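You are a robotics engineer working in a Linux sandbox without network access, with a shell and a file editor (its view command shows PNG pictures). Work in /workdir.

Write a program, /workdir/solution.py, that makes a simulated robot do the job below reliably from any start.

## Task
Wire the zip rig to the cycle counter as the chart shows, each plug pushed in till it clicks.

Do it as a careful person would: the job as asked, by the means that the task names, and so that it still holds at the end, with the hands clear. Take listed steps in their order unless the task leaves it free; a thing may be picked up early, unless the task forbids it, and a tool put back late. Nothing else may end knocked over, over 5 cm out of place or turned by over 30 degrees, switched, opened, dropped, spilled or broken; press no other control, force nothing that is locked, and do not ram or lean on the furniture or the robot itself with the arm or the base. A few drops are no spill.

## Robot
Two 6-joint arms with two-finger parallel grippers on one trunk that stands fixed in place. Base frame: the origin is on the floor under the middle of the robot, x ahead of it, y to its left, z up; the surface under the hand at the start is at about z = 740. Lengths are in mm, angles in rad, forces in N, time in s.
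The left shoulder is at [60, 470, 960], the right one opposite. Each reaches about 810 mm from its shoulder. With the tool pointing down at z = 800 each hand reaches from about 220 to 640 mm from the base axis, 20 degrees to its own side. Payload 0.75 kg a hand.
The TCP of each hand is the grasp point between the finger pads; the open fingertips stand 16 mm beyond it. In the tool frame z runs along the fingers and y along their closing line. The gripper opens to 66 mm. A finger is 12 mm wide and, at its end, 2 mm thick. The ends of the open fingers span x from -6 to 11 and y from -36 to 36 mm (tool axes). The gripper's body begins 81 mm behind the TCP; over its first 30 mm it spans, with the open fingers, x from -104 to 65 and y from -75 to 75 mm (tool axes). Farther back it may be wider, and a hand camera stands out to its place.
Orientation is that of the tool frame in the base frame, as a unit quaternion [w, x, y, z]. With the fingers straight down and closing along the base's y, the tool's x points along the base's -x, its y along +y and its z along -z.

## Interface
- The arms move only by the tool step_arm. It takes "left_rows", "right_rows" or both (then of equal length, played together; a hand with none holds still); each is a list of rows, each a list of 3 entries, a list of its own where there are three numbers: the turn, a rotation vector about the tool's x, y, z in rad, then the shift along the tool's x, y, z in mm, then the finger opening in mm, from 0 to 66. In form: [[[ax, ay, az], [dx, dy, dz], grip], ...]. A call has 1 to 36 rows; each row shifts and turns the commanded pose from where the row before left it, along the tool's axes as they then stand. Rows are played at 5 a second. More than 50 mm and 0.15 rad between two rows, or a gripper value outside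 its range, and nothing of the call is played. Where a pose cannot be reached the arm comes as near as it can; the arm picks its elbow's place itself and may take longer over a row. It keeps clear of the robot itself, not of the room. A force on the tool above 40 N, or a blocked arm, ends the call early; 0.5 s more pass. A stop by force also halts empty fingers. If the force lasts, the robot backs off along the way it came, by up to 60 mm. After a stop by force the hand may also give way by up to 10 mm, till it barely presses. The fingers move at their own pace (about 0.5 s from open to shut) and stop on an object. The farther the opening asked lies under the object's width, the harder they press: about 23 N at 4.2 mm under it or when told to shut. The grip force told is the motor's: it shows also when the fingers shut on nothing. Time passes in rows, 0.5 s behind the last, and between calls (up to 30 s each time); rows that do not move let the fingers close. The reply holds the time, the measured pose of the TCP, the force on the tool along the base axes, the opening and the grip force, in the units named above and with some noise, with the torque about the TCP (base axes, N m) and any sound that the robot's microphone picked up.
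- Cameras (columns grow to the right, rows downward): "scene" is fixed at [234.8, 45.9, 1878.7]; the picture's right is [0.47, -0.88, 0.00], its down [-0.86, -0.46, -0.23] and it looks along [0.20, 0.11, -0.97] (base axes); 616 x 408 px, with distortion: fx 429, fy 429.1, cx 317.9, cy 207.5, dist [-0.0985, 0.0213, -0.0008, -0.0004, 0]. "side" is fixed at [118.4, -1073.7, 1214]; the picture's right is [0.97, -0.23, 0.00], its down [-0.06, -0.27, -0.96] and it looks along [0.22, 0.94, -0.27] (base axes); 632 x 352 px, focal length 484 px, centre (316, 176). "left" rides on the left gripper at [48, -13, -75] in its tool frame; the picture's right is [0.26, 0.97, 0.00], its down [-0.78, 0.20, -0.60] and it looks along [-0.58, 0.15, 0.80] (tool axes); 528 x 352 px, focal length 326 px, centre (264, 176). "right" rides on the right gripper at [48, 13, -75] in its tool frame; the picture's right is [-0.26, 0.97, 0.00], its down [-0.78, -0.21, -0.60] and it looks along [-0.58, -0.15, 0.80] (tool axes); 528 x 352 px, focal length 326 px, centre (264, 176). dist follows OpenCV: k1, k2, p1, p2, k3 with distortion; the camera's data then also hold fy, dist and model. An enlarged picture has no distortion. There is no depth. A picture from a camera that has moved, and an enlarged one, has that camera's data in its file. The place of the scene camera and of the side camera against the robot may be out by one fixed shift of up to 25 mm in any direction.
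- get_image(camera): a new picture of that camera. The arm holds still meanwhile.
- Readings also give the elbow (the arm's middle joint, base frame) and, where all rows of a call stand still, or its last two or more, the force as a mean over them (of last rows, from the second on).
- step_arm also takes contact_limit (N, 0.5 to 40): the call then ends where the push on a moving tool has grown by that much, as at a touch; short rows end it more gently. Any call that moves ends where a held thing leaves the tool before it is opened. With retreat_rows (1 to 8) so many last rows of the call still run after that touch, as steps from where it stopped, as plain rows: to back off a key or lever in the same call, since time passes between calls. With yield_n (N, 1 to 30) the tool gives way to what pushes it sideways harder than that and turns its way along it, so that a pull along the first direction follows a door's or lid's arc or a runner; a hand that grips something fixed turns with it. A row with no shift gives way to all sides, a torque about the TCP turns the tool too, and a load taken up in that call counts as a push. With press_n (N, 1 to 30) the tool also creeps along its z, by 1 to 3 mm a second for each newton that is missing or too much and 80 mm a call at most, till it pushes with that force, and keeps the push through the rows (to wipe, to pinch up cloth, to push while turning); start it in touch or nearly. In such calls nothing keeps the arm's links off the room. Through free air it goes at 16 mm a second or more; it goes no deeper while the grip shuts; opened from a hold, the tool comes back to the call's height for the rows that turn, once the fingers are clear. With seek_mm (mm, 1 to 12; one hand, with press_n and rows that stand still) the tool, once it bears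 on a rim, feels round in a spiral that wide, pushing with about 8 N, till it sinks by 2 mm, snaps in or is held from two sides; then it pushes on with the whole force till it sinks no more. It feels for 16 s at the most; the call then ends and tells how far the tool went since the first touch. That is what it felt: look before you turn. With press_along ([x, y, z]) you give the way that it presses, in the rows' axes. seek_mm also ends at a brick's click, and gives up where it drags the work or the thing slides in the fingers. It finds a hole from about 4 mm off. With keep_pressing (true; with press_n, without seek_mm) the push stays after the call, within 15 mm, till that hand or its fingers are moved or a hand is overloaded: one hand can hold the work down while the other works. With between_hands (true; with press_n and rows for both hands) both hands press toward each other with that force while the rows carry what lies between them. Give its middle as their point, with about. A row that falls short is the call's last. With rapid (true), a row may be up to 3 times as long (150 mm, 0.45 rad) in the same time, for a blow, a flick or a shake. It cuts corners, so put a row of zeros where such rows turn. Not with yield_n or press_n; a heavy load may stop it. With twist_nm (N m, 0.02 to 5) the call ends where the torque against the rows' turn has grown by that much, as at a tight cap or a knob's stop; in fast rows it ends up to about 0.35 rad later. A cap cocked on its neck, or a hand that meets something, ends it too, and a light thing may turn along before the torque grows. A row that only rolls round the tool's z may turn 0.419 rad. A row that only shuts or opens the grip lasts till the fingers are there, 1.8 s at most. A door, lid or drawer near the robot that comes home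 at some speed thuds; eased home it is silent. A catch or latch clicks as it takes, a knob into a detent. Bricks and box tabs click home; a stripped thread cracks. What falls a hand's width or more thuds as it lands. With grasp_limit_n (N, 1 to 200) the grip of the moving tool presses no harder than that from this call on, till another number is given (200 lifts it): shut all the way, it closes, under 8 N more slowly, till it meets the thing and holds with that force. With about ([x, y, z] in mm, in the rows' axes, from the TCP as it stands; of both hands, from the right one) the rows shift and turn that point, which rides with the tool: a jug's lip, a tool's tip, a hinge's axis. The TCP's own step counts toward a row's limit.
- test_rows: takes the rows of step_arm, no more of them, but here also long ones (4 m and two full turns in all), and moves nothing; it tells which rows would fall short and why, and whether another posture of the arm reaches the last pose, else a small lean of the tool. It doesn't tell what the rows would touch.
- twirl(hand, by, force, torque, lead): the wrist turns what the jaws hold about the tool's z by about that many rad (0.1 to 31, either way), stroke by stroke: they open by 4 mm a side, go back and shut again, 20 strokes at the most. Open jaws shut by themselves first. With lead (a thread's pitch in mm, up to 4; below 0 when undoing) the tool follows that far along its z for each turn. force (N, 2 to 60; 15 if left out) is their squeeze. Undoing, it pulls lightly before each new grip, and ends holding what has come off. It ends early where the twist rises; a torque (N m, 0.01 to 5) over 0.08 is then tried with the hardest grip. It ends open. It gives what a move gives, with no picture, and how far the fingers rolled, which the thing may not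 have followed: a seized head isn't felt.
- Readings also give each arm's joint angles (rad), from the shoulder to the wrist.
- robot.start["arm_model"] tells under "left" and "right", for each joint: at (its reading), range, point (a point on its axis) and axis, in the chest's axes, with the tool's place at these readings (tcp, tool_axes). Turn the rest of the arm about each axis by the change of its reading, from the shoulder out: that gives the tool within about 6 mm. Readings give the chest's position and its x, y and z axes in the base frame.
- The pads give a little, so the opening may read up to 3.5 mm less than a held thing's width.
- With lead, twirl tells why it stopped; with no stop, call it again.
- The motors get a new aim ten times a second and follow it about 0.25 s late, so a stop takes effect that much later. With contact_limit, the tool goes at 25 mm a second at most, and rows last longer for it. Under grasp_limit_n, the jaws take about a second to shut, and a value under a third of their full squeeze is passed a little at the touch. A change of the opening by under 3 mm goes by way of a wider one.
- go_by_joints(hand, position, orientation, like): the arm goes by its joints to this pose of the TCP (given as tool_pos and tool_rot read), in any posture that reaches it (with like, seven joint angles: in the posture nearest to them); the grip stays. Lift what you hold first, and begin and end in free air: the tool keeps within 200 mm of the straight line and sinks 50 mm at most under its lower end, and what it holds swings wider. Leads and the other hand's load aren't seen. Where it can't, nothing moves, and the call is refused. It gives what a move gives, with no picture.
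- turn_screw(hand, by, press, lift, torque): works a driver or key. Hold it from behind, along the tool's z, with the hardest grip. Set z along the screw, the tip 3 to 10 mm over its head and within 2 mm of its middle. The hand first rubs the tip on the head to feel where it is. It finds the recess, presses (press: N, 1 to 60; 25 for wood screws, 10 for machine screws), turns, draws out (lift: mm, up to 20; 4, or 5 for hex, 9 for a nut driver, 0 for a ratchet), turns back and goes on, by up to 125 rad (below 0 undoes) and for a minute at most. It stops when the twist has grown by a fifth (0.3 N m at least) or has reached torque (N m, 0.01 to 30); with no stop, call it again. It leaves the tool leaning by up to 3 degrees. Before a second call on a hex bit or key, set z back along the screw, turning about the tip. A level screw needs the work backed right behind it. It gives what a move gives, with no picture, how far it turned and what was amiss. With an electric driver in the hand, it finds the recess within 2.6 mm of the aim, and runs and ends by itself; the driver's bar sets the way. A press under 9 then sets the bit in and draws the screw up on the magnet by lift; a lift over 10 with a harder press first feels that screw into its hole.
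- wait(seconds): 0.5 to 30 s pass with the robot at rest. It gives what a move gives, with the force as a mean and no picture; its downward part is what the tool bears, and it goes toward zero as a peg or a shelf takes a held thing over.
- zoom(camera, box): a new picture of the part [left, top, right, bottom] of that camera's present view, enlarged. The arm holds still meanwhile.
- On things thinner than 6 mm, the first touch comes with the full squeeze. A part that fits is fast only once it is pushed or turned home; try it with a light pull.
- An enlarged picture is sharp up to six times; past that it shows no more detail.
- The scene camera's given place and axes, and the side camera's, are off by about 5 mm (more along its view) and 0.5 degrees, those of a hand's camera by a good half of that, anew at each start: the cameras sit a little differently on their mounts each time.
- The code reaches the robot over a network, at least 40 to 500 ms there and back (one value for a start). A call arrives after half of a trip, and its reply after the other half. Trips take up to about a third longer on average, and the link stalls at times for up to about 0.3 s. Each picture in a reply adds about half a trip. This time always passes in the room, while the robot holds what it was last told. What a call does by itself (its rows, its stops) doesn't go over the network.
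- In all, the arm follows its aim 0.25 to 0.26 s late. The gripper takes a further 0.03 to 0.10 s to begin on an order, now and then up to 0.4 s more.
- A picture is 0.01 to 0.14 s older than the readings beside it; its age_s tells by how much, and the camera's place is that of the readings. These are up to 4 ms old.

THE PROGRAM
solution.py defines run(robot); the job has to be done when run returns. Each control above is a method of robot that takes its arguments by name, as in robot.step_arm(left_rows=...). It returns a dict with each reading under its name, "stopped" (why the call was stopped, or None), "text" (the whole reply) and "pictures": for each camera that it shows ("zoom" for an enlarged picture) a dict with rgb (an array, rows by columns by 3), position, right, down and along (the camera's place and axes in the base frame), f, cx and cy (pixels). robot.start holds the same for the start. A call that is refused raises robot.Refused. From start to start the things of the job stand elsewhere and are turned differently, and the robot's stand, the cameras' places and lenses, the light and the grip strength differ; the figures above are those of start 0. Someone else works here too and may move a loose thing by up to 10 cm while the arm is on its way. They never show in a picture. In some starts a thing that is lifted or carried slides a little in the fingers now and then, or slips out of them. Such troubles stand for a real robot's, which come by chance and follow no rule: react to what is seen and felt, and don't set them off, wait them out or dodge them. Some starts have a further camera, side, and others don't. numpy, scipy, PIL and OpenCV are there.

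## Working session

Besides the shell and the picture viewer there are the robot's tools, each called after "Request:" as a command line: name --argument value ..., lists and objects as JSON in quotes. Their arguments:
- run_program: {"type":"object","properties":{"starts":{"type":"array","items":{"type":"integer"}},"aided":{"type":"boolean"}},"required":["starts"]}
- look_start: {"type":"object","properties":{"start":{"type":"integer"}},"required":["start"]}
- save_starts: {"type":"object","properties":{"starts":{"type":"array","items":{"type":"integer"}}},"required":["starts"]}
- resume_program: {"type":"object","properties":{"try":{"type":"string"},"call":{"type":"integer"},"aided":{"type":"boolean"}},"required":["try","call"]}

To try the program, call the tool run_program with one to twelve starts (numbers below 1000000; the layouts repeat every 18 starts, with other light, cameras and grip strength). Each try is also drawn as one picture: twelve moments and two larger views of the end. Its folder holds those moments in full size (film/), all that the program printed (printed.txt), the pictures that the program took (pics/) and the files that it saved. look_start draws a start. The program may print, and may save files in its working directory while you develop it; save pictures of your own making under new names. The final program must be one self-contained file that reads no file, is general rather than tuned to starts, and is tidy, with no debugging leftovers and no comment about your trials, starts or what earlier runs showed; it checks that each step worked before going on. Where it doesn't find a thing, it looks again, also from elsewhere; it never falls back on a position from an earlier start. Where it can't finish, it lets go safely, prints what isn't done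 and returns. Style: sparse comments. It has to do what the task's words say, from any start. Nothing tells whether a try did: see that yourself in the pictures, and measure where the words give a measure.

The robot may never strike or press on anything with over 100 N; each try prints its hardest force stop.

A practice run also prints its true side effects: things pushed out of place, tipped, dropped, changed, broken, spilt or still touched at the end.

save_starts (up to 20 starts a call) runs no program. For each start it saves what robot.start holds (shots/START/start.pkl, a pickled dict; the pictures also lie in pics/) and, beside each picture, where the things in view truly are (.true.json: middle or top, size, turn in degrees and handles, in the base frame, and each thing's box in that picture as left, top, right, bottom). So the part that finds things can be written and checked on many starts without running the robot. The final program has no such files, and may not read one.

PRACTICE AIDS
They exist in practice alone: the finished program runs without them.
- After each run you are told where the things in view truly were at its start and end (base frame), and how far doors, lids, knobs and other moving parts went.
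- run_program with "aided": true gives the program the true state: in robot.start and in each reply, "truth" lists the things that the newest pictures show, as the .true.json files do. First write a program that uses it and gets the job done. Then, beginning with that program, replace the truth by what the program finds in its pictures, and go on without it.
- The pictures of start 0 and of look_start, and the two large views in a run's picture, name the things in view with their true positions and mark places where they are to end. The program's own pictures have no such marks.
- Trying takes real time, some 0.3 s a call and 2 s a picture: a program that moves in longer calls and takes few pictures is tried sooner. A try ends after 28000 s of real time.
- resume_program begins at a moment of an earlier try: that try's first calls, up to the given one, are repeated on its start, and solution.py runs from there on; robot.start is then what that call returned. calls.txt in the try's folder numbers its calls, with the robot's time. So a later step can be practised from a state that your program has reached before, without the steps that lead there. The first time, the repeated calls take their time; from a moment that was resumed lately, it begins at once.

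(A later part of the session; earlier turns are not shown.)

```bash
cd /workdir; cat src/g_room.py; cat w/dir1.py w/dir2.py w/dir4.py; cat w/load.py w/ed.py
```

```text
@dataclass(eq=False)
class Socket:
    panel: Panel
    index: int
    side: int
    colour: str
    seated: bool = False
    doubtful: bool = False
    roll: float = 0.0
    push: "Push" = None
    tries: int = 0
    failures: list = field(default_factory=list)

    @property
    def mouth(self):
        return self.panel.sockets[self.index]

    @property
    def axis(self):
        return self.panel.axes[:, 0]

    def plug_at(self, depth, roll=0.0):
        """A plug in line with the socket, its pin so deep in it."""
        return Plug(self.colour, self.mouth + (depth - TIP) * self.axis, self.panel.axes @ turn(X * np.radians(roll)))

    def depth(self, plug):
        return (plug.centre - self.mouth) @ self.axis + TIP

    def winding(self, plug):
        """How far a plug must turn to point into the socket without looping its lead, which trails inward."""
        return self.side * ((self.side * plug.yaw + 135) % 360 - 135)

    def find_plug(self, view):
        """The plug that sticks in the socket, or None."""
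        mask, spread = likeness(view, self.colour), np.array([6, 1.5, 1.5, 0.3, 0.05, 0.05])
        fits = [fit_plug(view, mask, self.plug_at(depth, self.roll + roll), spread, (5, 3, 2, 1, 0.6))
                for depth in (30, 22, 14) for roll in (0, 45)]
        note("   in socket", self.colour, ["%.2f/%.1f" % (f.score, self.depth(f)) for f in fits])  # DBG
        fits = [fit for fit in fits if fit.score > 0.55 and self.depth(fit) > 10 and fit.axes[:, 0] @ self.axis > 0.99
                and np.linalg.norm(np.cross(fit.centre - self.mouth, self.axis)) < 4.5]
        return max(fits, key=lambda fit: fit.score, default=None)


@dataclass(frozen=True)
class Part:
    """A place along a plug to take it by: how thick it is there, and how wide the fingers open for it."""

    at: float
    width: float
    opening: float

    @property
    def flanks(self):
        """The table beside it that the closing fingers sweep."""
        ys = np.arange(max(self.width / 2, 5.5), self.opening / 2 + 3)
        return patch(self.at + np.arange(-9, 10, 2), np.r_[ys, -ys])


BY_BODY, BY_BOOT, BY_PIN = Part(0, BODY_WIDTH, 23), Part(-29, 6, 12.5), Part(32, 2 * PIN_RADIUS, 12.5)


def block(*spans):
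    return list(itertools.product(*(np.linspace(low, high, 2 + int((high - low) / 35)) for low, high in spans)))


HAND = np.array(block((-28, 28), (-75, 75), (-110, -75)) + block((35, 66), (-25, 25), (-105, -68))
                + block((-104, -55), (-35, 35), (-135, -85)) + block((-35, 35), (-35, 35), (-230, -110)))
STAND_FRONT, STAND_TOP = 178.0, 839.0


def fingers(opening):
    return np.array([[x, sign * (opening / 2 + y), 16 - 58 * t] for t in np.linspace(0, 1, 7) for sign in (-1, 1)
                     for x in (-6 - 24 * t, 8 + 22 * t) for y in (0, 2 + 26 * t)])


def gap_to_stand(arm, p, R, opening):
    """How far the hand, where the robot reckons it to be, stays off the robot's own stand."""
    q = arm.ik(p, R)
    p, R, _ = arm.fk(q + arm.sag(q))
    x, _, z = (p + np.r_[HAND, fingers(opening)] @ R.T).T
    return np.maximum(x - STAND_FRONT, 2 * (z - STAND_TOP)).min()


def tool_pose(plug, hold):
    """Where the tool is when the plug, held like this, lies there. A hold is a plug in the tool's frame."""
    R = plug.axes @ hold.axes.T
    return plug.centre - R @ hold.centre, R


def hold_for(colour, tilt=30, lean=0, part=BY_BODY, yaw=0):
    """The hold that a plug on the table gets from fingers whose tips just clear the table."""
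    R = attitude(yaw, tilt, lean)
    along = (BODY_WIDTH / 2 - 1 + (fingers(part.width) @ R[2]).min() - R[2, 0]) / R[2, 2]
    return Plug(colour, np.array([1, 0, along]) - part.at * R[0], R.T)


def squared(hold):
    """The pads turn a plug till its sides lie flat on them."""
    along = unit(hold.axes[:, 0] * [1, 0, 1])
    return Plug(hold.colour, hold.centre, np.column_stack([along, Y, np.cross(along, Y)]))


def in_room(hold, p, R):
    return Plug(hold.colour, p + R @ hold.centre, R @ hold.axes, hold.score)


def in_tool(plug, p, R):
    return Plug(plug.colour, R.T @ (plug.centre - p), R.T @ plug.axes, plug.score)


def levelled(plug):
    return Plug(plug.colour, np.r_[plug.centre[:2], np.clip(plug.centre[2], REST_Z, REST_Z + 8)], heading(plug.yaw))


class Room:
    """What is known of the table: the boxes, their sockets, the loose plugs and the bare places."""

    CELLS = np.dstack([*np.mgrid[190:650:2, -700:700:2], np.full((230, 700), TABLE + 3)])

    def __init__(self, panels):
        self.panels, self.sockets, self.loose = panels, [], []
        self.clutter = np.ones(self.CELLS.shape[:2])
        self.others = {colour: np.zeros_like(self.clutter) for colour in HUES}

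    def clearance(self, p, R, opening, hold=None):
        """The least gap between the hand, with what it holds, and anything that stands on the table."""
        body = p + HAND @ R.T
        points = [body, p + fingers(opening) @ R.T]
        if hold:
            points.append(p + (hold.centre + np.outer([-20, 0, 15, 30, TIP], hold.axes[:, 0])) @ R.T)
        points = np.concatenate(points)
        gaps = [body[:, 2].min() - TABLE - 12] + [-panel.depth(points).max() for panel in self.panels]
        gaps += [panel.x + 105 - points[:, 0].max() for panel in self.panels]
        for socket in self.sockets:
            if socket.seated:
                gaps.append((abs(points - socket.mouth + 30 * socket.axis) - [30, 7, 7]).max(axis=1).min())
        return min(gaps)

    def open_sockets(self, colour=None):
        return [s for s in self.sockets if not s.seated and colour in (None, s.colour)]

    def plugs(self, colour):
        return [plug for plug in self.loose if plug.colour == colour]

    def forget(self, plug):
        self.loose = [p for p in self.loose if p.colour != plug.colour or np.linalg.norm(p.centre - plug.centre) > 30]

    def note(self, view, least):
        lit, masks = np.float32(view.rgb.max(axis=2) > 55), {colour: likeness(view, colour) for colour in HUES}
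        middle = patch(range(-12, 13, 3), (-5, 0, 5))
        for colour in {socket.colour for socket in self.open_sockets()}:
            for plug in self.plugs(colour):
                if (seen_share(view, lit, plug, middle).min() > 0.5
                        and seen_share(view, masks[colour], plug, middle).mean() < 0.45):
                    self.forget(plug)
            for plug in find_plugs(view, colour, self.panels, least):
                if all(plug.score > p.score - 0.15 for p in self.plugs(colour) if np.linalg.norm(p.centre - plug.centre) < 8):
                    self.forget(plug)
                    self.loose.append(plug)
        pixels = view.project(self.CELLS)
        shown = in_picture(view, pixels) & (sample(cv2.erode(lit, np.ones((5, 5))), pixels) > 0.9)
        self.clutter[shown] = 1 - sample(bare_table(view), pixels)[shown]
        for colour, layer in self.others.items():
            layer[shown] = sample(other_leads(masks, colour), pixels)[shown]

    def share(self, layer, plug, points):
        """How much of a layer of the map lies at these points round a plug."""
        cells = (plug.centre + points @ plug.axes.T - self.CELLS[0, 0]).reshape(-1, 3)[:, :2] / 2
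        return map_coordinates(layer, cells.T, order=1).mean()

    def crowding(self, plug, part):
        """How much of other leads lies where the fingers would land on it or take it along."""
        flanks = plug.centre + part.flanks @ plug.axes.T
        plug_beside = any((abs((flanks - other.centre) @ other.axes) < [18, 10, 20]).all(axis=2).any()
                          for other in self.loose if other.colour != plug.colour)
        return max(0, self.share(self.others[plug.colour], plug, part.flanks) - 0.03) + 0.08 * plug_beside

    def overlaid(self, plug):
        """Whether another lead lies across the plug's front half, so that it would be lifted along."""
        return all(self.share(self.others[plug.colour], plug, patch(range(10, 52, 2), (y,))) > 0.06 for y in (-11, 11))
exec(open('/workdir/w/load.py').read())
import os
from multiprocessing import Pool
cv2.setNumThreads(1)
def cands(view,colour,panels):
    mask, bare, lit = likeness(view, colour), bare_table(view), np.float32(view.rgb.max(axis=2) > 55)
    bridged = cv2.morphologyEx(mask, cv2.MORPH_CLOSE, cv2.getStructuringElement(cv2.MORPH_ELLIPSE, (9, 9)))
    mask = np.maximum(mask, bridged * (1 - bare))
    thickness = cv2.distanceTransform(np.uint8(mask > 0.5), cv2.DIST_L2, 5)
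    pixels = np.dstack(np.meshgrid(np.arange(mask.shape[1]), np.arange(mask.shape[0])))
    places = view.on_level(pixels, REST_Z)
    distance = (places - view.position) @ view.axes[:, 2]
    thickness *= distance / view.f * (distance < 600)
    for _ in range(12):
        peak = np.unravel_index(thickness.argmax(), mask.shape)
        if thickness[peak] < 4.5: break
        near = np.linalg.norm(places - places[peak], axis=2) < max(30, 2.5 * thickness[peak])
        core = places[near & (thickness > 0.65 * thickness[peak])]
        wide, thickness[near] = thickness[peak] > 14, 0
        if wide or len(core) < 6 or not on_open_table(view, panels, core.mean(axis=0)): continue
        long = np.linalg.eigh(np.cov(core[:, :2].T))[1][:, 1]
        yield [fit_plug(view, mask, Plug(colour, core.mean(axis=0), heading(yaw)), LYING, (6, 4, 2.5, 1.5, 1))
                for yaw in np.degrees(np.arctan2(long[1], long[0])) + np.array([0, 180])]
def job(run):
    D,A,V=load(run);panels=[Panel(*p) for p in D['panels']];out=[]
    for i,v in enumerate(V):
        if v.tag=='overlook' and v.d['n']<1000:
            for c in HUES:
                for fits in cands(v,c,panels):
                    if max(f.score for f in fits)>0.4: out.append((i,c,[(f.centre,f.axes,f.score) for f in fits]))
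    return run,out
if __name__=='__main__':
    runs=[f.split('/')[1] for f in sorted(glob.glob('runs/0[23]*/dump.pkl')) if f[5:8] in('029','031','032') and '146' not in f]
    with Pool(2) as P: R=dict(P.map(job,runs,1))
    pickle.dump(R,open('w/dir.pkl','wb'));print(sum(map(len,R.values())))
exec(open('/workdir/w/load.py').read())
R=pickle.load(open('w/dir.pkl','rb'))
def like(view,plug,xs,ys=(-2,0,2)):
    rgb=np.float32(view.rgb)
    col=lambda xs,ys: sample(rgb,view.project(plug.centre+patch(xs,ys)@plug.axes.T))
    body=np.median(col(range(-8,9,2),(-2,0,2)),axis=(0,1))
    return ramp(np.linalg.norm(col(xs,ys)-body,axis=2)/np.linalg.norm(body),0.4,0.2).mean()
rows=[]
for run,out in R.items():
    D,A,V=load(run);panels=[Panel(*p) for p in D['panels']];last=None
    for i,c,fits in out:
        v=V[i]
        if last!=(i,c):
            mask,bare,lit=likeness(v,c),bare_table(v),np.float32(v.rgb.max(axis=2)>55)
            bridged = cv2.morphologyEx(mask, cv2.MORPH_CLOSE, cv2.getStructuringElement(cv2.MORPH_ELLIPSE, (9, 9)))
            m2=np.maximum(mask, bridged * (1 - bare));op=cv2.morphologyEx(m2,cv2.MORPH_OPEN,np.ones((3,3)));last=(i,c)
        fs=[Plug(c,*f) for f in fits]
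        T=[t for t in v.d['truth'] if t[0]==c and np.linalg.norm(t[1]-fs[0].centre)<28]
        feats=[]
        for f in fs:
            lab=-1 if not T else 2 if T[0][1][2]>765 else 1 if np.cos(np.radians(T[0][2]-f.yaw))>0.9 else 0 if np.cos(np.radians(T[0][2]-f.yaw))<-0.9 else 3
            filled = seen_share(v, m2, f, patch(range(-22, 12, 2), (-2, 0, 2))).mean()
            flanked = seen_share(v, bare, f, patch(range(-24, 30, 2), (-17, -13, 13, 17))).mean()
            in_box = max(panel.depth(f.centre + TIP * f.axes[:, 0]) for panel in panels) > 8
            l=seen_share(v, lit, f, patch(range(-60, 61, 4), (0,))).mean()
            feats.append([lab,f.score,cord_behind(v,m2,f),cord_behind(v,op,f),like(v,f,range(-24,-16)),like(v,f,range(17,25)),like(v,f,range(20,32)),filled,flanked,in_box,l])
        rows.append((run,v.d['n'],i,c,np.array(feats,float),fits))
pickle.dump(rows,open('w/dir2.pkl','wb'))
exec(open('/workdir/w/load.py').read())
from collections import Counter
rows=pickle.load(open('w/dir2.pkl','rb'))
def ev(key,ok,least=0.6):
    C=Counter();bad=[];good=set()
    for k,r in enumerate(rows):
        f=r[4];i=int(np.argmax([key(x) for x in f]));b=f[i]
        if b[1]*b[10]>least and b[7]>0.7 and b[8]>0.4 and not b[9] and ok(b,least):
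            C[r[3],int(b[0])]+=1
            if b[0] in(0,-1,3): bad.append((k,i))
            if b[0]==1: good.add(k)
    print({c:[C[c,l] for l in (1,0,3,-1,2)] for c in HUES});return bad,good
rules={'old':(lambda x:x[1]+.5*x[2],lambda b,l:b[2]>l-.5),
'A':(lambda x:x[1]+.5*x[2]+.5*(x[4]-x[5]),lambda b,l:b[2]+b[4]-b[5]>l-.2),
'B':(lambda x:x[1]+.3*x[2]+.5*(x[4]-x[5]),lambda b,l:.5*b[2]+b[4]-b[5]>l-.1),
'C':(lambda x:x[1]+.3*x[2]+.5*(x[4]-x[5]),lambda b,l:.5*b[2]+b[4]-b[5]>l),
'D':(lambda x:x[1]+.3*x[2]+.5*(x[4]-x[5]),lambda b,l:.5*b[2]+b[4]-b[5]>l+.1),
'E':(lambda x:x[1]+.25*x[2]+.5*(x[4]-x[5]),lambda b,l:b[4]-b[5]>l-.2),
}
O={}
for least in(0.6,0.45):
  for n,r in rules.items(): print(least,n,end=' ');O[least,n]=ev(*r,least)
def show(L,name):
    ims=[];cache={}
    for k,i in L[:30]:
        run,n,vi,c,f,fits=rows[k]
        if run not in cache: cache={run:load(run)[2]}
        v=cache[run][vi];p=Plug(c,*fits[i]);w=int(60*v.scale(p.centre));cc=v.project(p.centre)
        im=cv2.resize(cv2.getRectSubPix(bgr(v),(2*w,w*4//3),tuple(map(float,cc))),(360,240),interpolation=cv2.INTER_CUBIC)
        t=(v.project(p.centre+45*p.axes[:,0])-cc)*180/w+[180,120];cv2.circle(im,tuple(map(int,t)),4,(255,0,255),-1)
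        cv2.putText(im,'%s %d %s L%d'%(run[:3]+run[9:],n,c,f[i,0]),(3,14),0,.5,(0,255,255),1);cv2.putText(im,'s%.2f c%.2f b%.2f p%.2f'%tuple(f[i,[1,2,4,5]]),(3,230),0,.5,(0,255,255),1);ims.append(im)
    mont(ims,name,5)
show(O[0.45,'C'][0],'w/m.png');show([(k,int(np.argmax(rows[k][4][:,0]==1))) for k in sorted(O[0.6,'old'][1]-O[0.6,'C'][1])],'w/m2.png')
import pickle,glob,sys
def source(*names):
    return ''.join(open(f).read() for n in names for f in sorted(glob.glob(f'/workdir/src/{n}_*.py')))
exec(source(*'abcdefghij'))
sys.path.insert(0,'/workdir/w')
from mont import mont
np.set_printoptions(precision=2,suppress=True,linewidth=200)
class Rb: pass
def load(run):
    D=pickle.load(open(f'/workdir/runs/{run}/dump.pkl','rb'))
    rb=Rb();rb.start=D['start'];A={h:Arm(rb,h) for h in ('left','right')}
    for a,e in zip(A.values(),D['errors']): a.errors=e
    V=[]
    for d in D['views']:
        a=A[d['hand']];a.q=d['q'];p=dict(d['pic']);p['rgb']=cv2.imdecode(d['png'],1);v=View(a,p);v.d=d;v.tag=d['tag'];v.run=run;V.append(v)
    return D,A,V
def bgr(v): return v.rgb[...,::-1].copy()
def note(*a): pass
def sub(path, old, new):
    s=open(path).read()
    assert s.count(old)==1,(path,old[:60],s.count(old))
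    open(path,'w').write(s.replace(old,new))
def between(path,a,b,new):
    s=open(path).read()
    i=s.index(a);j=s.index(b,i) if b else len(s)
    open(path,'w').write(s[:i]+new+s[j:])
a,b,c,d,e,g,h,p,j,x=['/workdir/src/'+n+'.py' for n in 'a_geom b_arm c_panel d_plug e_chart g_room h_push i_plan j_job x_dbg'.split()]
```

```bash
cd /workdir; cat src/x_dbg.py; cat src/i_plan.py
```

```text
import pickle,time,traceback
np.set_printoptions(precision=1,suppress=True,linewidth=170)
SPY=[]
import builtins
LOGF=open('log.txt','w')
def note(*a): builtins.print('[%d]'%SPY[0].n,*[round(float(x),2) if isinstance(x,(float,np.floating)) else x for x in a],file=LOGF,flush=True)
def print(*a,**k): builtins.print('[%d]'%SPY[0].n,*[str(x)[:110] for x in a]);note('!!',*a)
class Spy:
    def __init__(s,robot):
        s.robot=robot;s.start=robot.start;s.Refused=robot.Refused;s.truth=robot.start.get('truth');s.n=0;s.t=0;s.last=robot.start;SPY[:]=[s]
    def __getattr__(s,name):
        f=getattr(s.robot,name)
        def g(**kw):
            r=f(**kw);s.n+=1;s.last=r;s.t=r.get('time_s',s.t)
            if name=='step_arm':
                ex=[l for l in r['text'].split('\n') if not l.startswith(('left_','right_','chest','time_s','left joints','right joints','stops so far'))]
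                if ex: note('  >>',' | '.join(ex))
            if r.get('truth'): s.truth=r['truth']
            return r
        return g
    def plugs(s,c=None): return [(t['name'][:-5],np.array(t['centre']),(t['yaw']+270)%360-180,t['tilt']) for t in (s.truth or []) if t['name'].endswith('plug') and c in (None,t['name'][:-5])]
VIEWS=[]
def _wrap(name):
    f=getattr(Arm,name)
    def g(self,*a):
        v=f(self,*a);r=self.robot.last
        import sys
        fr=sys._getframe(1);tag=fr.f_code.co_name
        if tag=='visit': tag=fr.f_back.f_code.co_name
        loc={k:dict(vars(x)) for k,x in fr.f_locals.items() if isinstance(x,Plug)}
        if 'socket' in fr.f_locals: loc['mouth']=fr.f_locals['socket'].mouth;loc['roll']=fr.f_locals['socket'].roll
        pic=dict(list(r['pictures'].values())[0]);png=cv2.imencode('.png',pic.pop('rgb'))[1]
        VIEWS.append(dict(n=self.robot.n,hand=self.name,q=v.q,pic=pic,png=png,truth=self.robot.plugs(),errors=self.errors.copy(),tag=tag,width=self.width,loc=loc))
        return v
    setattr(Arm,name,g)
_wrap('view');_wrap('close_view')
def run(robot):
    robot=Spy(robot);job=Job(robot)
    try: job.run()
    except Exception: builtins.print(traceback.format_exc());note(traceback.format_exc())
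    print('seated',[s.seated for s in job.room.sockets],'cpu',time.process_time())
    pickle.dump(dict(views=VIEWS,start=dict(robot.start),errors=[a.errors for a in job.arms],panels=[(p.x,p.y,p.yaw) for p in job.survey.panels],clutter=job.room.clutter,sockets=[(s.colour,s.roll,s.seated) for s in job.room.sockets]),open('dump.pkl','wb'))


BACK_OFF = 36.0
TILTS = 30, 22, 38


@dataclass(eq=False)
class Grip:
    """A way to take a plug. Unless it is direct, the plug is only moved to a better place."""

    arm: Arm
    part: Part
    hold: Plug
    direct: bool
    cost: float


class Planner:
    def __init__(self, arms, room):
        self.arms, self.room = arms, room

    def route(self, arm, p, R, hold=None, then=()):
        """A way to this pose over whatever stands on the table, or None."""
        a, Ra = arm.pose()
        least = min(4, self.room.clearance(a, Ra, arm.opening, hold) - 1)
        drawn_in = min([panel.x for panel in self.room.panels], default=500) - 120
        for height, far in itertools.product((815, 860, 930), (1000, drawn_in)):
            up, over = (np.maximum(v, [-1000, -1000, height]) for v in (a, p))
            leave, arrive = (np.r_[np.clip(v[0], 280, far) if v[2] < 900 else v[0], v[1:]] for v in (up, over))
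            path = [arm.q]
            for via in ((up, Ra), (leave, Ra), (arrive, R), (over, R), (p, R)):
                goal = arm.ik(*via)
                if abs(goal - path[-1]).max() > 2e-3:
                    path += arm.line(path[-1], goal, 25 if hold else 40)
            if (all(arm.at_ease(q, 0.4) and self.room.clearance(*arm.pose(q), arm.opening, hold) > least for q in path[1:])
                    and arm.allows(path + [arm.ik(*pose) for pose in then])):
                return path[1:] or path
        return None

    def push_cost(self, arm, hold, socket, roll, spare=1.0):
        """How awkward it is for this hand to push the plug home, rolled so about its pin; infinite if it can't."""
        poses = [tool_pose(socket.plug_at(depth, roll), hold) for depth in (Push.STAND_OFF, PIN_LENGTH + 2 * spare)]
        joints = [arm.ik(*pose) for pose in poses]
        if not all(arm.at_ease(q, spare) and abs(q[3]) < 1.6 - 0.3 * spare and self.room.clearance(*pose, 20) > 4 * spare - 3
                   for q, pose in zip(joints, poses)):
            return np.inf
        bend = arm.give(joints[1], socket.mouth, socket.axis)
        across = max(0, -arm.side * socket.mouth[1])
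        return abs(roll) / 25 + 150 * np.linalg.norm(bend) + across / 30 + max(0, 1 - joints[1][2])

    def best_push(self, arm, hold, socket, spare=1.0):
        """The least cost, and its roll."""
        return min((self.push_cost(arm, hold, socket, roll, spare), roll)
                   for roll in -arm.side * np.array([-10, 0, 10, 18, 25, 30, 35]))

    def pushers(self, socket):
        """The costs of the hands and tilts that suit this socket. After failures, less will do."""
        costs = {(arm, tilt): self.best_push(arm, hold_for(socket.colour, tilt), socket)[0]
                 for arm in self.arms for tilt in TILTS}
        return {way: cost for way, cost in costs.items() if cost < min(costs.values()) + 2 + len(socket.failures) / 2}

    def turns_well(self, arm, hold, socket, plug, goal):
        """Whether the wrist, carrying the plug to the goal, turns it the way that doesn't loop its lead."""
        halfway = np.mean([arm.ik(*tool_pose(place, hold)) for place in (plug, goal)], axis=0)
        meant = heading((socket.winding(plug) + socket.winding(goal)) / 2)
        return in_room(hold, *arm.pose(halfway)).axes[:, 0] @ meant[:, 0] > 0

    def grips(self, plug, socket):
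        """The ways to take this plug, best first."""
        kinds = [(BY_BODY, tilt, lean, 0) for tilt in TILTS for lean in (0, 8, 15)]
        kinds += [(BY_BODY, tilt, lean, yaw) for tilt in (10, 0, -10) for lean in (0, 8, 15, 18) for yaw in (0, 180)]
        if plug.score > 0.6:  # the width between the fingers doesn't tell these parts from a cable
            kinds += [(part, tilt, lean, 0) for part in (BY_BOOT, BY_PIN) for tilt in (0, 15) for lean in (0, 12, 18, 24, 30)]
        kinds += [(part, tilt, -lean, yaw) for part, tilt, lean, yaw in kinds if lean]
        pushes, grips = self.pushers(socket), []
        for arm, (part, tilt, lean, yaw) in itertools.product(self.arms, kinds):
            hold = hold_for(plug.colour, tilt, lean, part, yaw)
            p, R = tool_pose(levelled(plug), hold)
            gap = gap_to_stand(arm, p, R, part.opening)
            if (gap > -2 and arm.reaches(p, R) and arm.reaches(p - BACK_OFF * R[:, 2], R)
                    and self.room.clearance(p, R, part.opening) > 4):
                push = pushes.get((arm, tilt), np.inf)
                if push < np.inf and not self.turns_well(arm, hold, socket, levelled(plug), socket.plug_at(0)):
                    push = np.inf
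                cost = min(push + abs(tilt - 30) / 30, 8 + abs(tilt) / 15 + yaw / 90 + 2 * (part is not BY_BODY))
                cost += abs(lean) / 5 + max(0, 8 - gap) + 150 * self.room.crowding(plug, part)
                cost += sum(3 * (old.part is part) + 3 * np.allclose(old.hold.axes, hold.axes) for old in socket.failures if old)
                grips.append(Grip(arm, part, hold, push < np.inf, cost))
        return sorted(grips, key=lambda grip: grip.cost)

    def free_spot(self, arm, plug, hold, socket):
        """A bare place where this hand can lay the plug, and from which it can be plugged in; or None."""
        takers = [(other, hold_for(plug.colour, tilt)) for other, tilt in self.pushers(socket)]
        anchors = [s.mouth for s in self.room.sockets if s.seated and s.colour == plug.colour]
        axes = heading(socket.side * np.clip(socket.side * socket.winding(plug), 40, 75))
        under = patch(range(-40, 51, 5), range(-21, 22, 3))
        spots = [Plug(plug.colour, np.array([x, y, REST_Z]), axes, score=0.7)
                 for x in np.arange(285, socket.panel.x - 110, 6)
                 for y in plug.centre[1] + np.arange(-420, 421, 30) if abs(y) < 630]
        spots.sort(key=lambda spot: 3000 * self.room.share(self.room.clutter, spot, under)
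                   + np.linalg.norm(spot.centre - plug.centre)
                   + sum(5 * max(0, np.linalg.norm(spot.centre - anchor) - 520) for anchor in anchors))

        def taken_from(spot, taker, usual):
            p, R = tool_pose(spot, usual)
            return (all(taker.reaches(p - taker.side * slack * Y, R) for slack in (0, 40))
                    and self.turns_well(taker, usual, socket, spot, socket.plug_at(0)))

        for spot in spots:
            p, R = tool_pose(spot, hold)
            if (arm.reaches(p, R) and arm.reaches(p + 70 * Z, R) and self.turns_well(arm, hold, socket, plug, spot)
                    and any(taken_from(spot, *taker) for taker in takers)):
                return spot
        return None

    def pairs(self):
        """Each loose plug with its socket. A lead's left end goes to the left box."""
        middle = np.mean([panel.y for panel in self.room.panels])
        for socket in self.room.open_sockets():
            ends = self.room.open_sockets(socket.colour)
            plugs = sorted(self.room.plugs(socket.colour), key=lambda plug: -plug.score)[:len(ends)]
            plugs.sort(key=lambda plug: -plug.centre[1])
            if len(plugs) == len(ends):
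                yield plugs[ends.index(socket)], socket
            elif plugs and (plugs[0].centre[1] > middle) == (socket is ends[0]):
                yield plugs[0], socket

    def buries(self, plug, socket):
        """How many loose plugs of other leads this lead may come to lie on, once it hangs from this socket."""
        ys = [s.mouth[1] for s in self.room.sockets if s.colour == plug.colour and (s.seated or s is socket)]
        front = plug.centre[0] - 130 if len(ys) == 1 else 0
        spans = [other.centre[1] + other.axes[1, 0] * np.array([-25, TIP]) for other in self.room.loose
                 if other.colour != plug.colour and other.centre[0] > front]
        return sum(span.max() > min(ys) - 30 and span.min() < max(ys) + 30 for span in spans)

    def choose(self, arm):
        """The next plug and its socket. Those near the boxes go first, so that no lead is drawn over a loose plug."""
        def cost(pair):
            plug, socket = pair
            other_end = min(p.centre[0] for p in self.room.plugs(plug.colour))
            at_edge = other_end < min(245, plug.centre[0])  # moving this end might shove the other off the table
            return (100 * len(socket.failures) + 150 * (socket.side != arm.side) + 350 * at_edge - plug.centre[0]
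                    + 400 * self.buries(plug, socket) + 4500 * self.room.crowding(plug, BY_BODY))

        return min((pair for pair in self.pairs() if pair[1].tries < 10), key=cost, default=None)
```

```bash
cd /workdir; cat src/a_geom.py src/b_arm.py src/h_push.py
```

```text
"""Wire the zip rig to the cycle counter as the chart shows. Lengths in mm, base frame."""
import copy
import itertools
from contextlib import contextmanager
from dataclasses import dataclass, field

import cv2
import numpy as np
from scipy.ndimage import map_coordinates
from scipy.optimize import least_squares
from scipy.spatial.transform import Rotation

TABLE = 740.0
SOCKET_Z = TABLE + 40
PITCH = 45.0
RING_RADIUS = 9.75
BODY_LENGTH, BODY_WIDTH, PIN_LENGTH, PIN_RADIUS = 30.0, 14.0, 30.0, 3.2
REST_Z = TABLE + BODY_WIDTH / 2
TIP = BODY_LENGTH / 2 + PIN_LENGTH
X, Y, Z = np.eye(3)


class Trouble(Exception):
    pass


def turn(vector):
    return cv2.Rodrigues(np.asarray(vector, float))[0]


def turn_vector(R):
    return Rotation.from_matrix(R).as_rotvec()


def unit(v):
    return v / np.linalg.norm(v, axis=-1, keepdims=True)


def angle_about(axis, a, b):
    return np.arctan2(axis @ np.cross(a, b), a @ b - (a @ axis) * (b @ axis))


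def heading(degrees):
    return turn(Z * np.radians(degrees))


def attitude(yaw, tilt=0.0, roll=0.0):
    """Tool axes for a level plug that points along yaw, with the wrist tilted back over its cable."""
    return heading(yaw) @ turn(X * np.radians(roll)) @ turn(-Y * np.radians(tilt)) @ np.diag([-1.0, 1, -1])


class Arm:
    """One arm in true coordinates: joint offsets, sag and friction are taken out here."""

    JOINTS = [0, 1, 3, 4, 5, 6]
    STIFFNESS = np.array([65, 400, 340, 16, 56, 16]) * 1e3
    PLAY = np.array([4, 3, 2.9, 2, 1.5, 3.5]) * 1e-3
    DRAG = np.array([0.4, 0.4, 0.4, 0, 0, 0])

    def __init__(self, robot, name):
        self.robot, self.name = robot, name
        self.side = 1 if name == "left" else -1
        model, chest = robot.start["arm_model"][name], np.round(robot.start["chest position"])
        self.zero = np.array(model["at"])[self.JOINTS]
        self.limits = np.array(model["range"])[self.JOINTS]
        self.axes = unit(np.array(model["axis"])[self.JOINTS])
        self.points = np.array(model["point"])[self.JOINTS] + chest
        self.tcp = np.array(model["tcp"]) + chest
        self.tool = Rotation.from_matrix(np.array(model["tool_axes"]).T).as_matrix()
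        self.errors = np.zeros(12)  # joint offsets, the camera's shift, the camera's turn
        self.read(robot.start)
        self.first_view = View(self, robot.start["pictures"][name])
        self.eye, self.eye_axes = self.first_view.eye, self.first_view.eye_axes
        self.command, self.opening, self.in_step = self.q.copy(), 66.0, False
        self.trim, self.sense, self.clicks = np.zeros(6), np.zeros(6), 0

    def fk(self, q):
        R, t, axes, points = np.eye(3), np.zeros(3), [], []
        for axis, point, angle in zip(self.axes, self.points, q - self.zero):
            axes.append(R @ axis)
            points.append(t + R @ point)
            R = R @ turn(axis * angle)
            t = points[-1] - R @ point
        p, axes = t + R @ self.tcp, np.array(axes)
        return p, R @ self.tool, np.vstack([np.cross(axes, p - points).T, axes.T])

    def ik(self, p, R):
        """Joint readings that put the tool truly at this pose; out of reach, the elbow is straight."""
        a, (shoulder, elbow, wrist) = self.axes, self.points[[1, 2, 4]]
        spin = R @ self.tool.T
        aim = p - spin @ (self.tcp - wrist) - shoulder
        d = np.zeros(6)
        d[0] = angle_about(a[0], wrist - shoulder, aim)
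        upper, fore = elbow - shoulder, wrist - elbow
        cosine = (aim @ aim - upper @ upper - fore @ fore) / 2 / np.linalg.norm(upper) / np.linalg.norm(fore)
        d[2] = np.arccos(np.clip(cosine, -1, 1)) - angle_about(a[2], upper, fore)
        d[1] = angle_about(a[1], upper + turn(a[2] * d[2]) @ fore, turn(-a[0] * d[0]) @ aim)
        rest = (turn(a[0] * d[0]) @ turn(a[1] * d[1]) @ turn(a[2] * d[2])).T @ spin
        d[4] = np.arccos(np.clip(-a[3] @ rest @ -a[5], -1, 1)) - angle_about(a[4], a[3], a[5])
        d[3] = angle_about(a[3], turn(a[4] * d[4]) @ a[5], rest @ a[5])
        d[5] = angle_about(a[5], a[4], (turn(a[3] * d[3]) @ turn(a[4] * d[4])).T @ rest @ a[4])
        return (self.zero + d - self.errors[:6] + np.pi) % (2 * np.pi) - np.pi

    def at_ease(self, q, spare=1.0):
        """Away from the joints' ends, the straight elbow and the straight wrist."""
        margin = spare * np.array([0.1, 0.06, 0.55, 0.1, 0.08, 0.08])
        return q[4] > 0.25 * spare and all(q > self.limits[:, 0] + margin) and all(q < self.limits[:, 1] - margin)

    def reaches(self, p, R):
        return self.at_ease(self.ik(p, R))

    def pose(self, q=None):
        return self.fk((self.q if q is None else q) + self.errors[:6])[:2]

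    def read(self, reply):
        """The joint readings are coarse, so the finer tool pose is merged in."""
        q = np.array(reply[self.name + "_joint angles"])[self.JOINTS]
        p, R, J = self.fk(q)
        seen = Rotation.from_quat(np.roll(reply[self.name + "_tool_rot"], -1)).as_matrix()
        miss = np.r_[reply[self.name + "_tool_pos"] - p, turn_vector(seen @ R.T)]
        weight = np.repeat([12.0, 1200.0], 3)
        system = np.vstack([J * weight[:, None], np.eye(6) * 1200])
        self.q = q + np.linalg.lstsq(system, np.r_[miss * weight, np.zeros(6)], rcond=None)[0]
        self.width = reply[self.name + "_width"]
        self.force = np.array(reply[self.name + "_ft_force"])

    def sag(self, q, sense=0, bend=0):
        """How far the command must lead the joints: for gravity, for a further bend, and for friction in this sense."""
        p, R, _ = self.fk(q)
        radius = np.hypot(*(p - 200 * R[:, 2] - self.points[1])[:2])
        load = np.array([0, -0.047 * radius, -9, 0, 0, 0]) * 1e-3 + bend
        return load + sense * (self.PLAY + self.DRAG * abs(load))

    def lag(self, q, bend=0):
        return self.sag(q, self.sense, bend) + self.trim

    def give(self, q, point, force):
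        """How far the joints bend under this force at this point."""
        p, _, J = self.fk(q + self.errors[:6])
        return J.T @ np.r_[force, np.cross(point - p, force)] / self.STIFFNESS

    def line(self, start, goal, step):
        """Joint waypoints: the tool goes straight and turns the way the joints would."""
        (a, Ra), (b, Rb) = self.pose(start), self.pose(goal)
        n = max(np.linalg.norm(b - a) / step, abs(goal - start).max() / 0.09,
                np.linalg.norm(turn_vector(Ra.T @ Rb)) / 0.09)
        shares = np.linspace(0, 1, int(n) + 2)[1:-1]
        if n > 2:
            shares = np.r_[shares, (shares[-1] + 2) / 3]
        turns = [self.pose(start + s * (goal - start))[1] for s in shares]
        return [self.ik(a + s * (b - a), R) for s, R in zip(shares, turns)] + [goal]

    def rows(self, commands):
        rows, last = [], self.command
        for command in commands:
            parts = 1
            while True:
                poses = [self.fk(q)[:2] for q in np.linspace(last, command, parts + 1)]
                steps = [(turn_vector(Ra.T @ Rb), Ra.T @ (b - a)) for (a, Ra), (b, Rb) in zip(poses, poses[1:])]
                if all(np.linalg.norm(w) < 0.14 and np.linalg.norm(d) < 48 for w, d in steps):
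                    break
                parts += 1
            rows += [[w.tolist(), d.tolist(), self.opening] for w, d in steps]
            last = command
        return rows

    def play(self, commands):
        rows, self.command = self.rows(commands), commands[-1]
        for i in range(0, len(rows), 36):
            reply = self.robot.step_arm(**{self.name + "_rows": rows[i:i + 36]})
            self.read(reply)
            self.clicks += "snap" in reply["text"] or "click" in reply["text"]
            if reply["stopped"] or "out of reach" in reply["text"]:
                self.command = self.q + (0 if reply["stopped"] else self.lag(self.q))
                self.in_step = False
                raise Trouble(reply["stopped"] or f"the {self.name} hand fell short of its aim")

    def swing(self, goal):
        """Goes by the joints through free air. Rows are relative, and this makes the commanded pose known again."""
        self.sense = np.where(abs(goal - self.q) > 0.02, np.sign(goal - self.q), self.sense)
        self.trim[:] = 0
        command = goal + self.lag(goal)
        p, R, _ = self.fk(command)
        quaternion = np.roll(Rotation.from_matrix(R).as_quat(), 1)
        self.in_step = False
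        reply = self.robot.go_by_joints(hand=self.name, position=p.tolist(), orientation=quaternion.tolist(),
                                        like=np.insert(goal, 2, 0).tolist())
        self.read(reply)
        note("swing", self.name, self.q - goal, reply["stopped"], reply["time_s"])  # DBG
        if reply["stopped"] or abs(self.q - goal).max() > 0.15:
            self.command = self.q.copy()
            raise Trouble(reply["stopped"] or f"the {self.name} arm didn't get there")
        self.command, self.in_step = command, True

    def crook(self):
        """A straight elbow may fold the wrong way and stick at its stop, unless it is first bent on its own."""
        if self.q[2] < 0.15:
            self.swing(self.q)
        if self.q[2] < 0.5:
            self.swing(np.r_[self.q[:2], 0.6, self.q[3:]])

    def allows(self, path):
        """Whether the robot would follow this path without meeting itself."""
        rows, (p, R, _) = [], self.fk(self.command)
        for q in path[::-1][::1 + len(path) // 36][::-1]:
            a, Ra, _ = self.fk(q + self.lag(q))
            rows.append([turn_vector(R.T @ Ra).tolist(), (R.T @ (a - p)).tolist(), self.opening])
            p, R = a, Ra
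        try:
            return "fall short" not in self.robot.test_rows(**{self.name + "_rows": rows})["text"]
        except self.robot.Refused:
            return False

    def follow(self, path, learn=True):
        commands, last = [], self.q
        for q in path:
            self.sense = np.where(abs(q - last) > 1.2e-3, np.sign(q - last), self.sense)
            commands.append(q + self.lag(q))
            last = q
        self.play(commands)
        if learn:
            self.trim = np.clip(self.trim + 0.8 * np.clip(last - self.q, -0.012, 0.012), -0.04, 0.04)

    def move(self, p, R, step=35, within=None, tries=4):
        goal = self.ik(np.asarray(p, float), R)
        for _ in range(tries if within else 1):
            self.follow(self.line(self.q, goal, step))
            if within and np.linalg.norm(self.pose()[0] - p) < within:
                break

    def grip(self, opening):
        if opening != self.opening:
            self.opening = float(opening)
            self.play([self.command] * 3)

    def view(self):
        return View(self, self.robot.get_image(camera=self.name)["pictures"][self.name])

    def close_view(self, points):
        """An enlarged picture round these points."""
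        whole = copy.copy(self.first_view)
        whole.q = self.q
        whole.locate(self.errors)
        pixels, size = whole.project(points), np.array(whole.rgb.shape[1::-1])
        half = size * np.clip(((np.ptp(pixels, axis=0) + 50) / size).max(), 0.3, 1) / 2
        middle = np.clip((pixels.min(axis=0) + pixels.max(axis=0)) / 2, half, size - half)
        box = [int(v) for v in np.r_[middle - half, middle + half]]
        return View(self, self.robot.zoom(camera=self.name, box=box)["pictures"]["zoom"])

    def viewpoint(self, target, distance, yaw, pitch, roll=0, aside=(-0.3, -0.11)):
        """The tool pose from which a row along y at the target shows level, and aside from the fingers."""
        sight = heading(yaw) @ turn(Y * np.radians(pitch)) @ X
        up = unit(np.cross(sight, Y))
        camera = np.column_stack([np.cross(up, sight), up, sight]) @ turn(Z * np.radians(roll))
        R = camera @ turn([aside[0], aside[1] * self.side, 0]) @ self.eye_axes.T
        return target - distance * sight - R @ self.eye, R


class View:
    """A picture of a hand camera."""

    def __init__(self, arm, picture):
        self.arm, self.q, self.rgb = arm, arm.q.copy(), picture["rgb"]
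        self.f, self.centre = picture["f"], np.array([picture["cx"], picture["cy"]]) - 0.5
        p, R, _ = arm.fk(self.q)
        self.eye = R.T @ (picture["position"] - p)
        self.eye_axes = R.T @ np.column_stack([picture[k] for k in ("right", "down", "along")])
        self.locate(arm.errors)

    def locate(self, errors):
        self.tcp, self.tool, _ = self.arm.fk(self.q + errors[:6])
        self.position = self.tcp + self.tool @ (self.eye + errors[6:9])
        self.axes = self.tool @ turn(errors[9:]) @ self.eye_axes

    def project(self, points):
        v = (np.asarray(points) - self.position) @ self.axes
        return self.f * v[..., :2] / np.maximum(v[..., 2:], 1) + self.centre

    def ray(self, pixels):
        v = (np.asarray(pixels) - self.centre) / self.f
        return np.concatenate([v, np.ones_like(v[..., :1])], -1) @ self.axes.T

    def on_level(self, pixels, z):
        ray = self.ray(pixels)
        return self.position + ray * (z - self.position[2]) / np.minimum(ray[..., 2:], -1e-3)

    def scale(self, point):
        return self.f / ((point - self.position) @ self.axes[:, 2])




class Push:
    """Guides a held plug along a socket's axis. The arm is soft, so the command leads by what the push bends it."""

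    STAND_OFF = -24.0
    ENTERED = 6.0
    MOST = 20.0
    LEASH = 92.0  # a command much farther ahead of the tool counts as a blocked arm

    def __init__(self, arm, hold, socket, offset):
        self.arm, self.hold, self.socket = arm, hold, socket
        self.offset = offset + [0, 0.6 * arm.side, -0.2]  # a push bends the arm inward

    def pose(self, depth):
        p, R = tool_pose(self.socket.plug_at(depth, self.socket.roll), self.hold)
        return p + self.offset, R

    @property
    def depth(self):
        return self.socket.depth(in_room(self.hold, *self.arm.pose()))

    def face(self, way):
        """Sets the arm's friction for going in (1), staying (0) or coming out (-1)."""
        self.arm.sense = way * np.sign(self.arm.ik(*self.pose(20)) - self.arm.ik(*self.pose(10)))

    def step(self, depth, force, rows=2):
        arm = self.arm
        q = arm.ik(*self.pose(depth))
        command = q + arm.lag(q, arm.give(q, self.socket.mouth, force * self.socket.axis))
        lead = np.linalg.norm(arm.fk(command)[0] - arm.fk(arm.q)[0])
        command[0] = arm.q[0] + (command[0] - arm.q[0]) * self.LEASH / max(lead, self.LEASH)
        arm.play(np.linspace(arm.command, command, rows + 1)[1:])
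        p, R = self.pose(self.depth)  # DBG
        note("  aim %.1f f %.0f -> %.1f" % (depth, force, self.depth), "off", arm.pose()[0] - p, np.degrees(turn_vector(arm.pose()[1] @ R.T)), "F", arm.force, "w", arm.width, "lead %.0f" % lead)  # DBG

    def advance(self, by, force):
        """A step along the axis that steers against sideways drift. Tells how far the plug went."""
        before = self.depth
        self.arm.trim += 0.4 * (self.arm.ik(*self.pose(before)) - self.arm.q)
        self.step(before + by, force)
        return abs(self.depth - before)

    def ease(self):
        self.face(0)
        self.step(self.depth, 0, 4)

    def line_up(self):
        self.arm.move(*self.pose(-12), step=5, within=0.7, tries=2)
        self.arm.move(*self.pose(-3), step=3, within=0.5, tries=3)
        note("  ready", self.arm.pose()[0] - self.pose(-3)[0], self.arm.force, self.arm.q)  # DBG

    def enter(self):
        """Gets the pin past the rim. Tells whether it is in."""
        trim = self.arm.trim.copy()
        self.step(max(5, self.depth), 0, 4)
        for force in range(0, 13, 2):
            if self.depth < self.ENTERED:
                self.advance(3, force)
        self.arm.trim = trim
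        return self.depth >= self.ENTERED

    def thrust(self):
        """Pushes a little harder whenever the plug sticks, till it clicks or the arm can do no more."""
        arm, clicks, force = self.arm, self.arm.clicks, 2.0
        self.face(1)
        for _ in range(24 if self.enter() else 0):
            by = 3 if self.depth < 28 else 2
            gain = self.advance(by, force)
            hard = force >= self.MOST or np.linalg.norm(arm.force) > 33
            if arm.clicks > clicks or self.depth > PIN_LENGTH + 6 or hard and gain < 0.3:
                break
            if gain < by - 1 and not hard:
                force += 2
        if arm.clicks > clicks and self.depth < PIN_LENGTH + 0.5:
            self.step(PIN_LENGTH + 0.5, force)
        self.ease()

    def drive(self):
        """Thrusts as long as that gains ground. Tells whether the plug clicked."""
        arm, clicks = self.arm, self.arm.clicks
        for _ in range(6):
            before = self.depth
            try:
                self.thrust()
            except Trouble as trouble:
                print(f"{self.socket.colour} plug: {trouble}")
                self.face(0)
            if arm.clicks > clicks or arm.width < 2 or not max(12, before + 0.3) < self.depth < PIN_LENGTH + 6:
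                break
        return arm.clicks > clicks

    def withdraw(self):
        force = 0.0
        self.face(-1)
        for _ in range(24):
            if self.depth < self.ENTERED:
                return self.arm.move(*self.pose(self.STAND_OFF), step=5)
            stuck = self.advance(-3, -force) < 2
            if stuck and np.linalg.norm(self.arm.force) > 33:
                break
            force = np.clip(force + (2 if stuck else -2), 0, self.MOST)
        self.ease()
        raise Trouble("it sticks in the socket")
```

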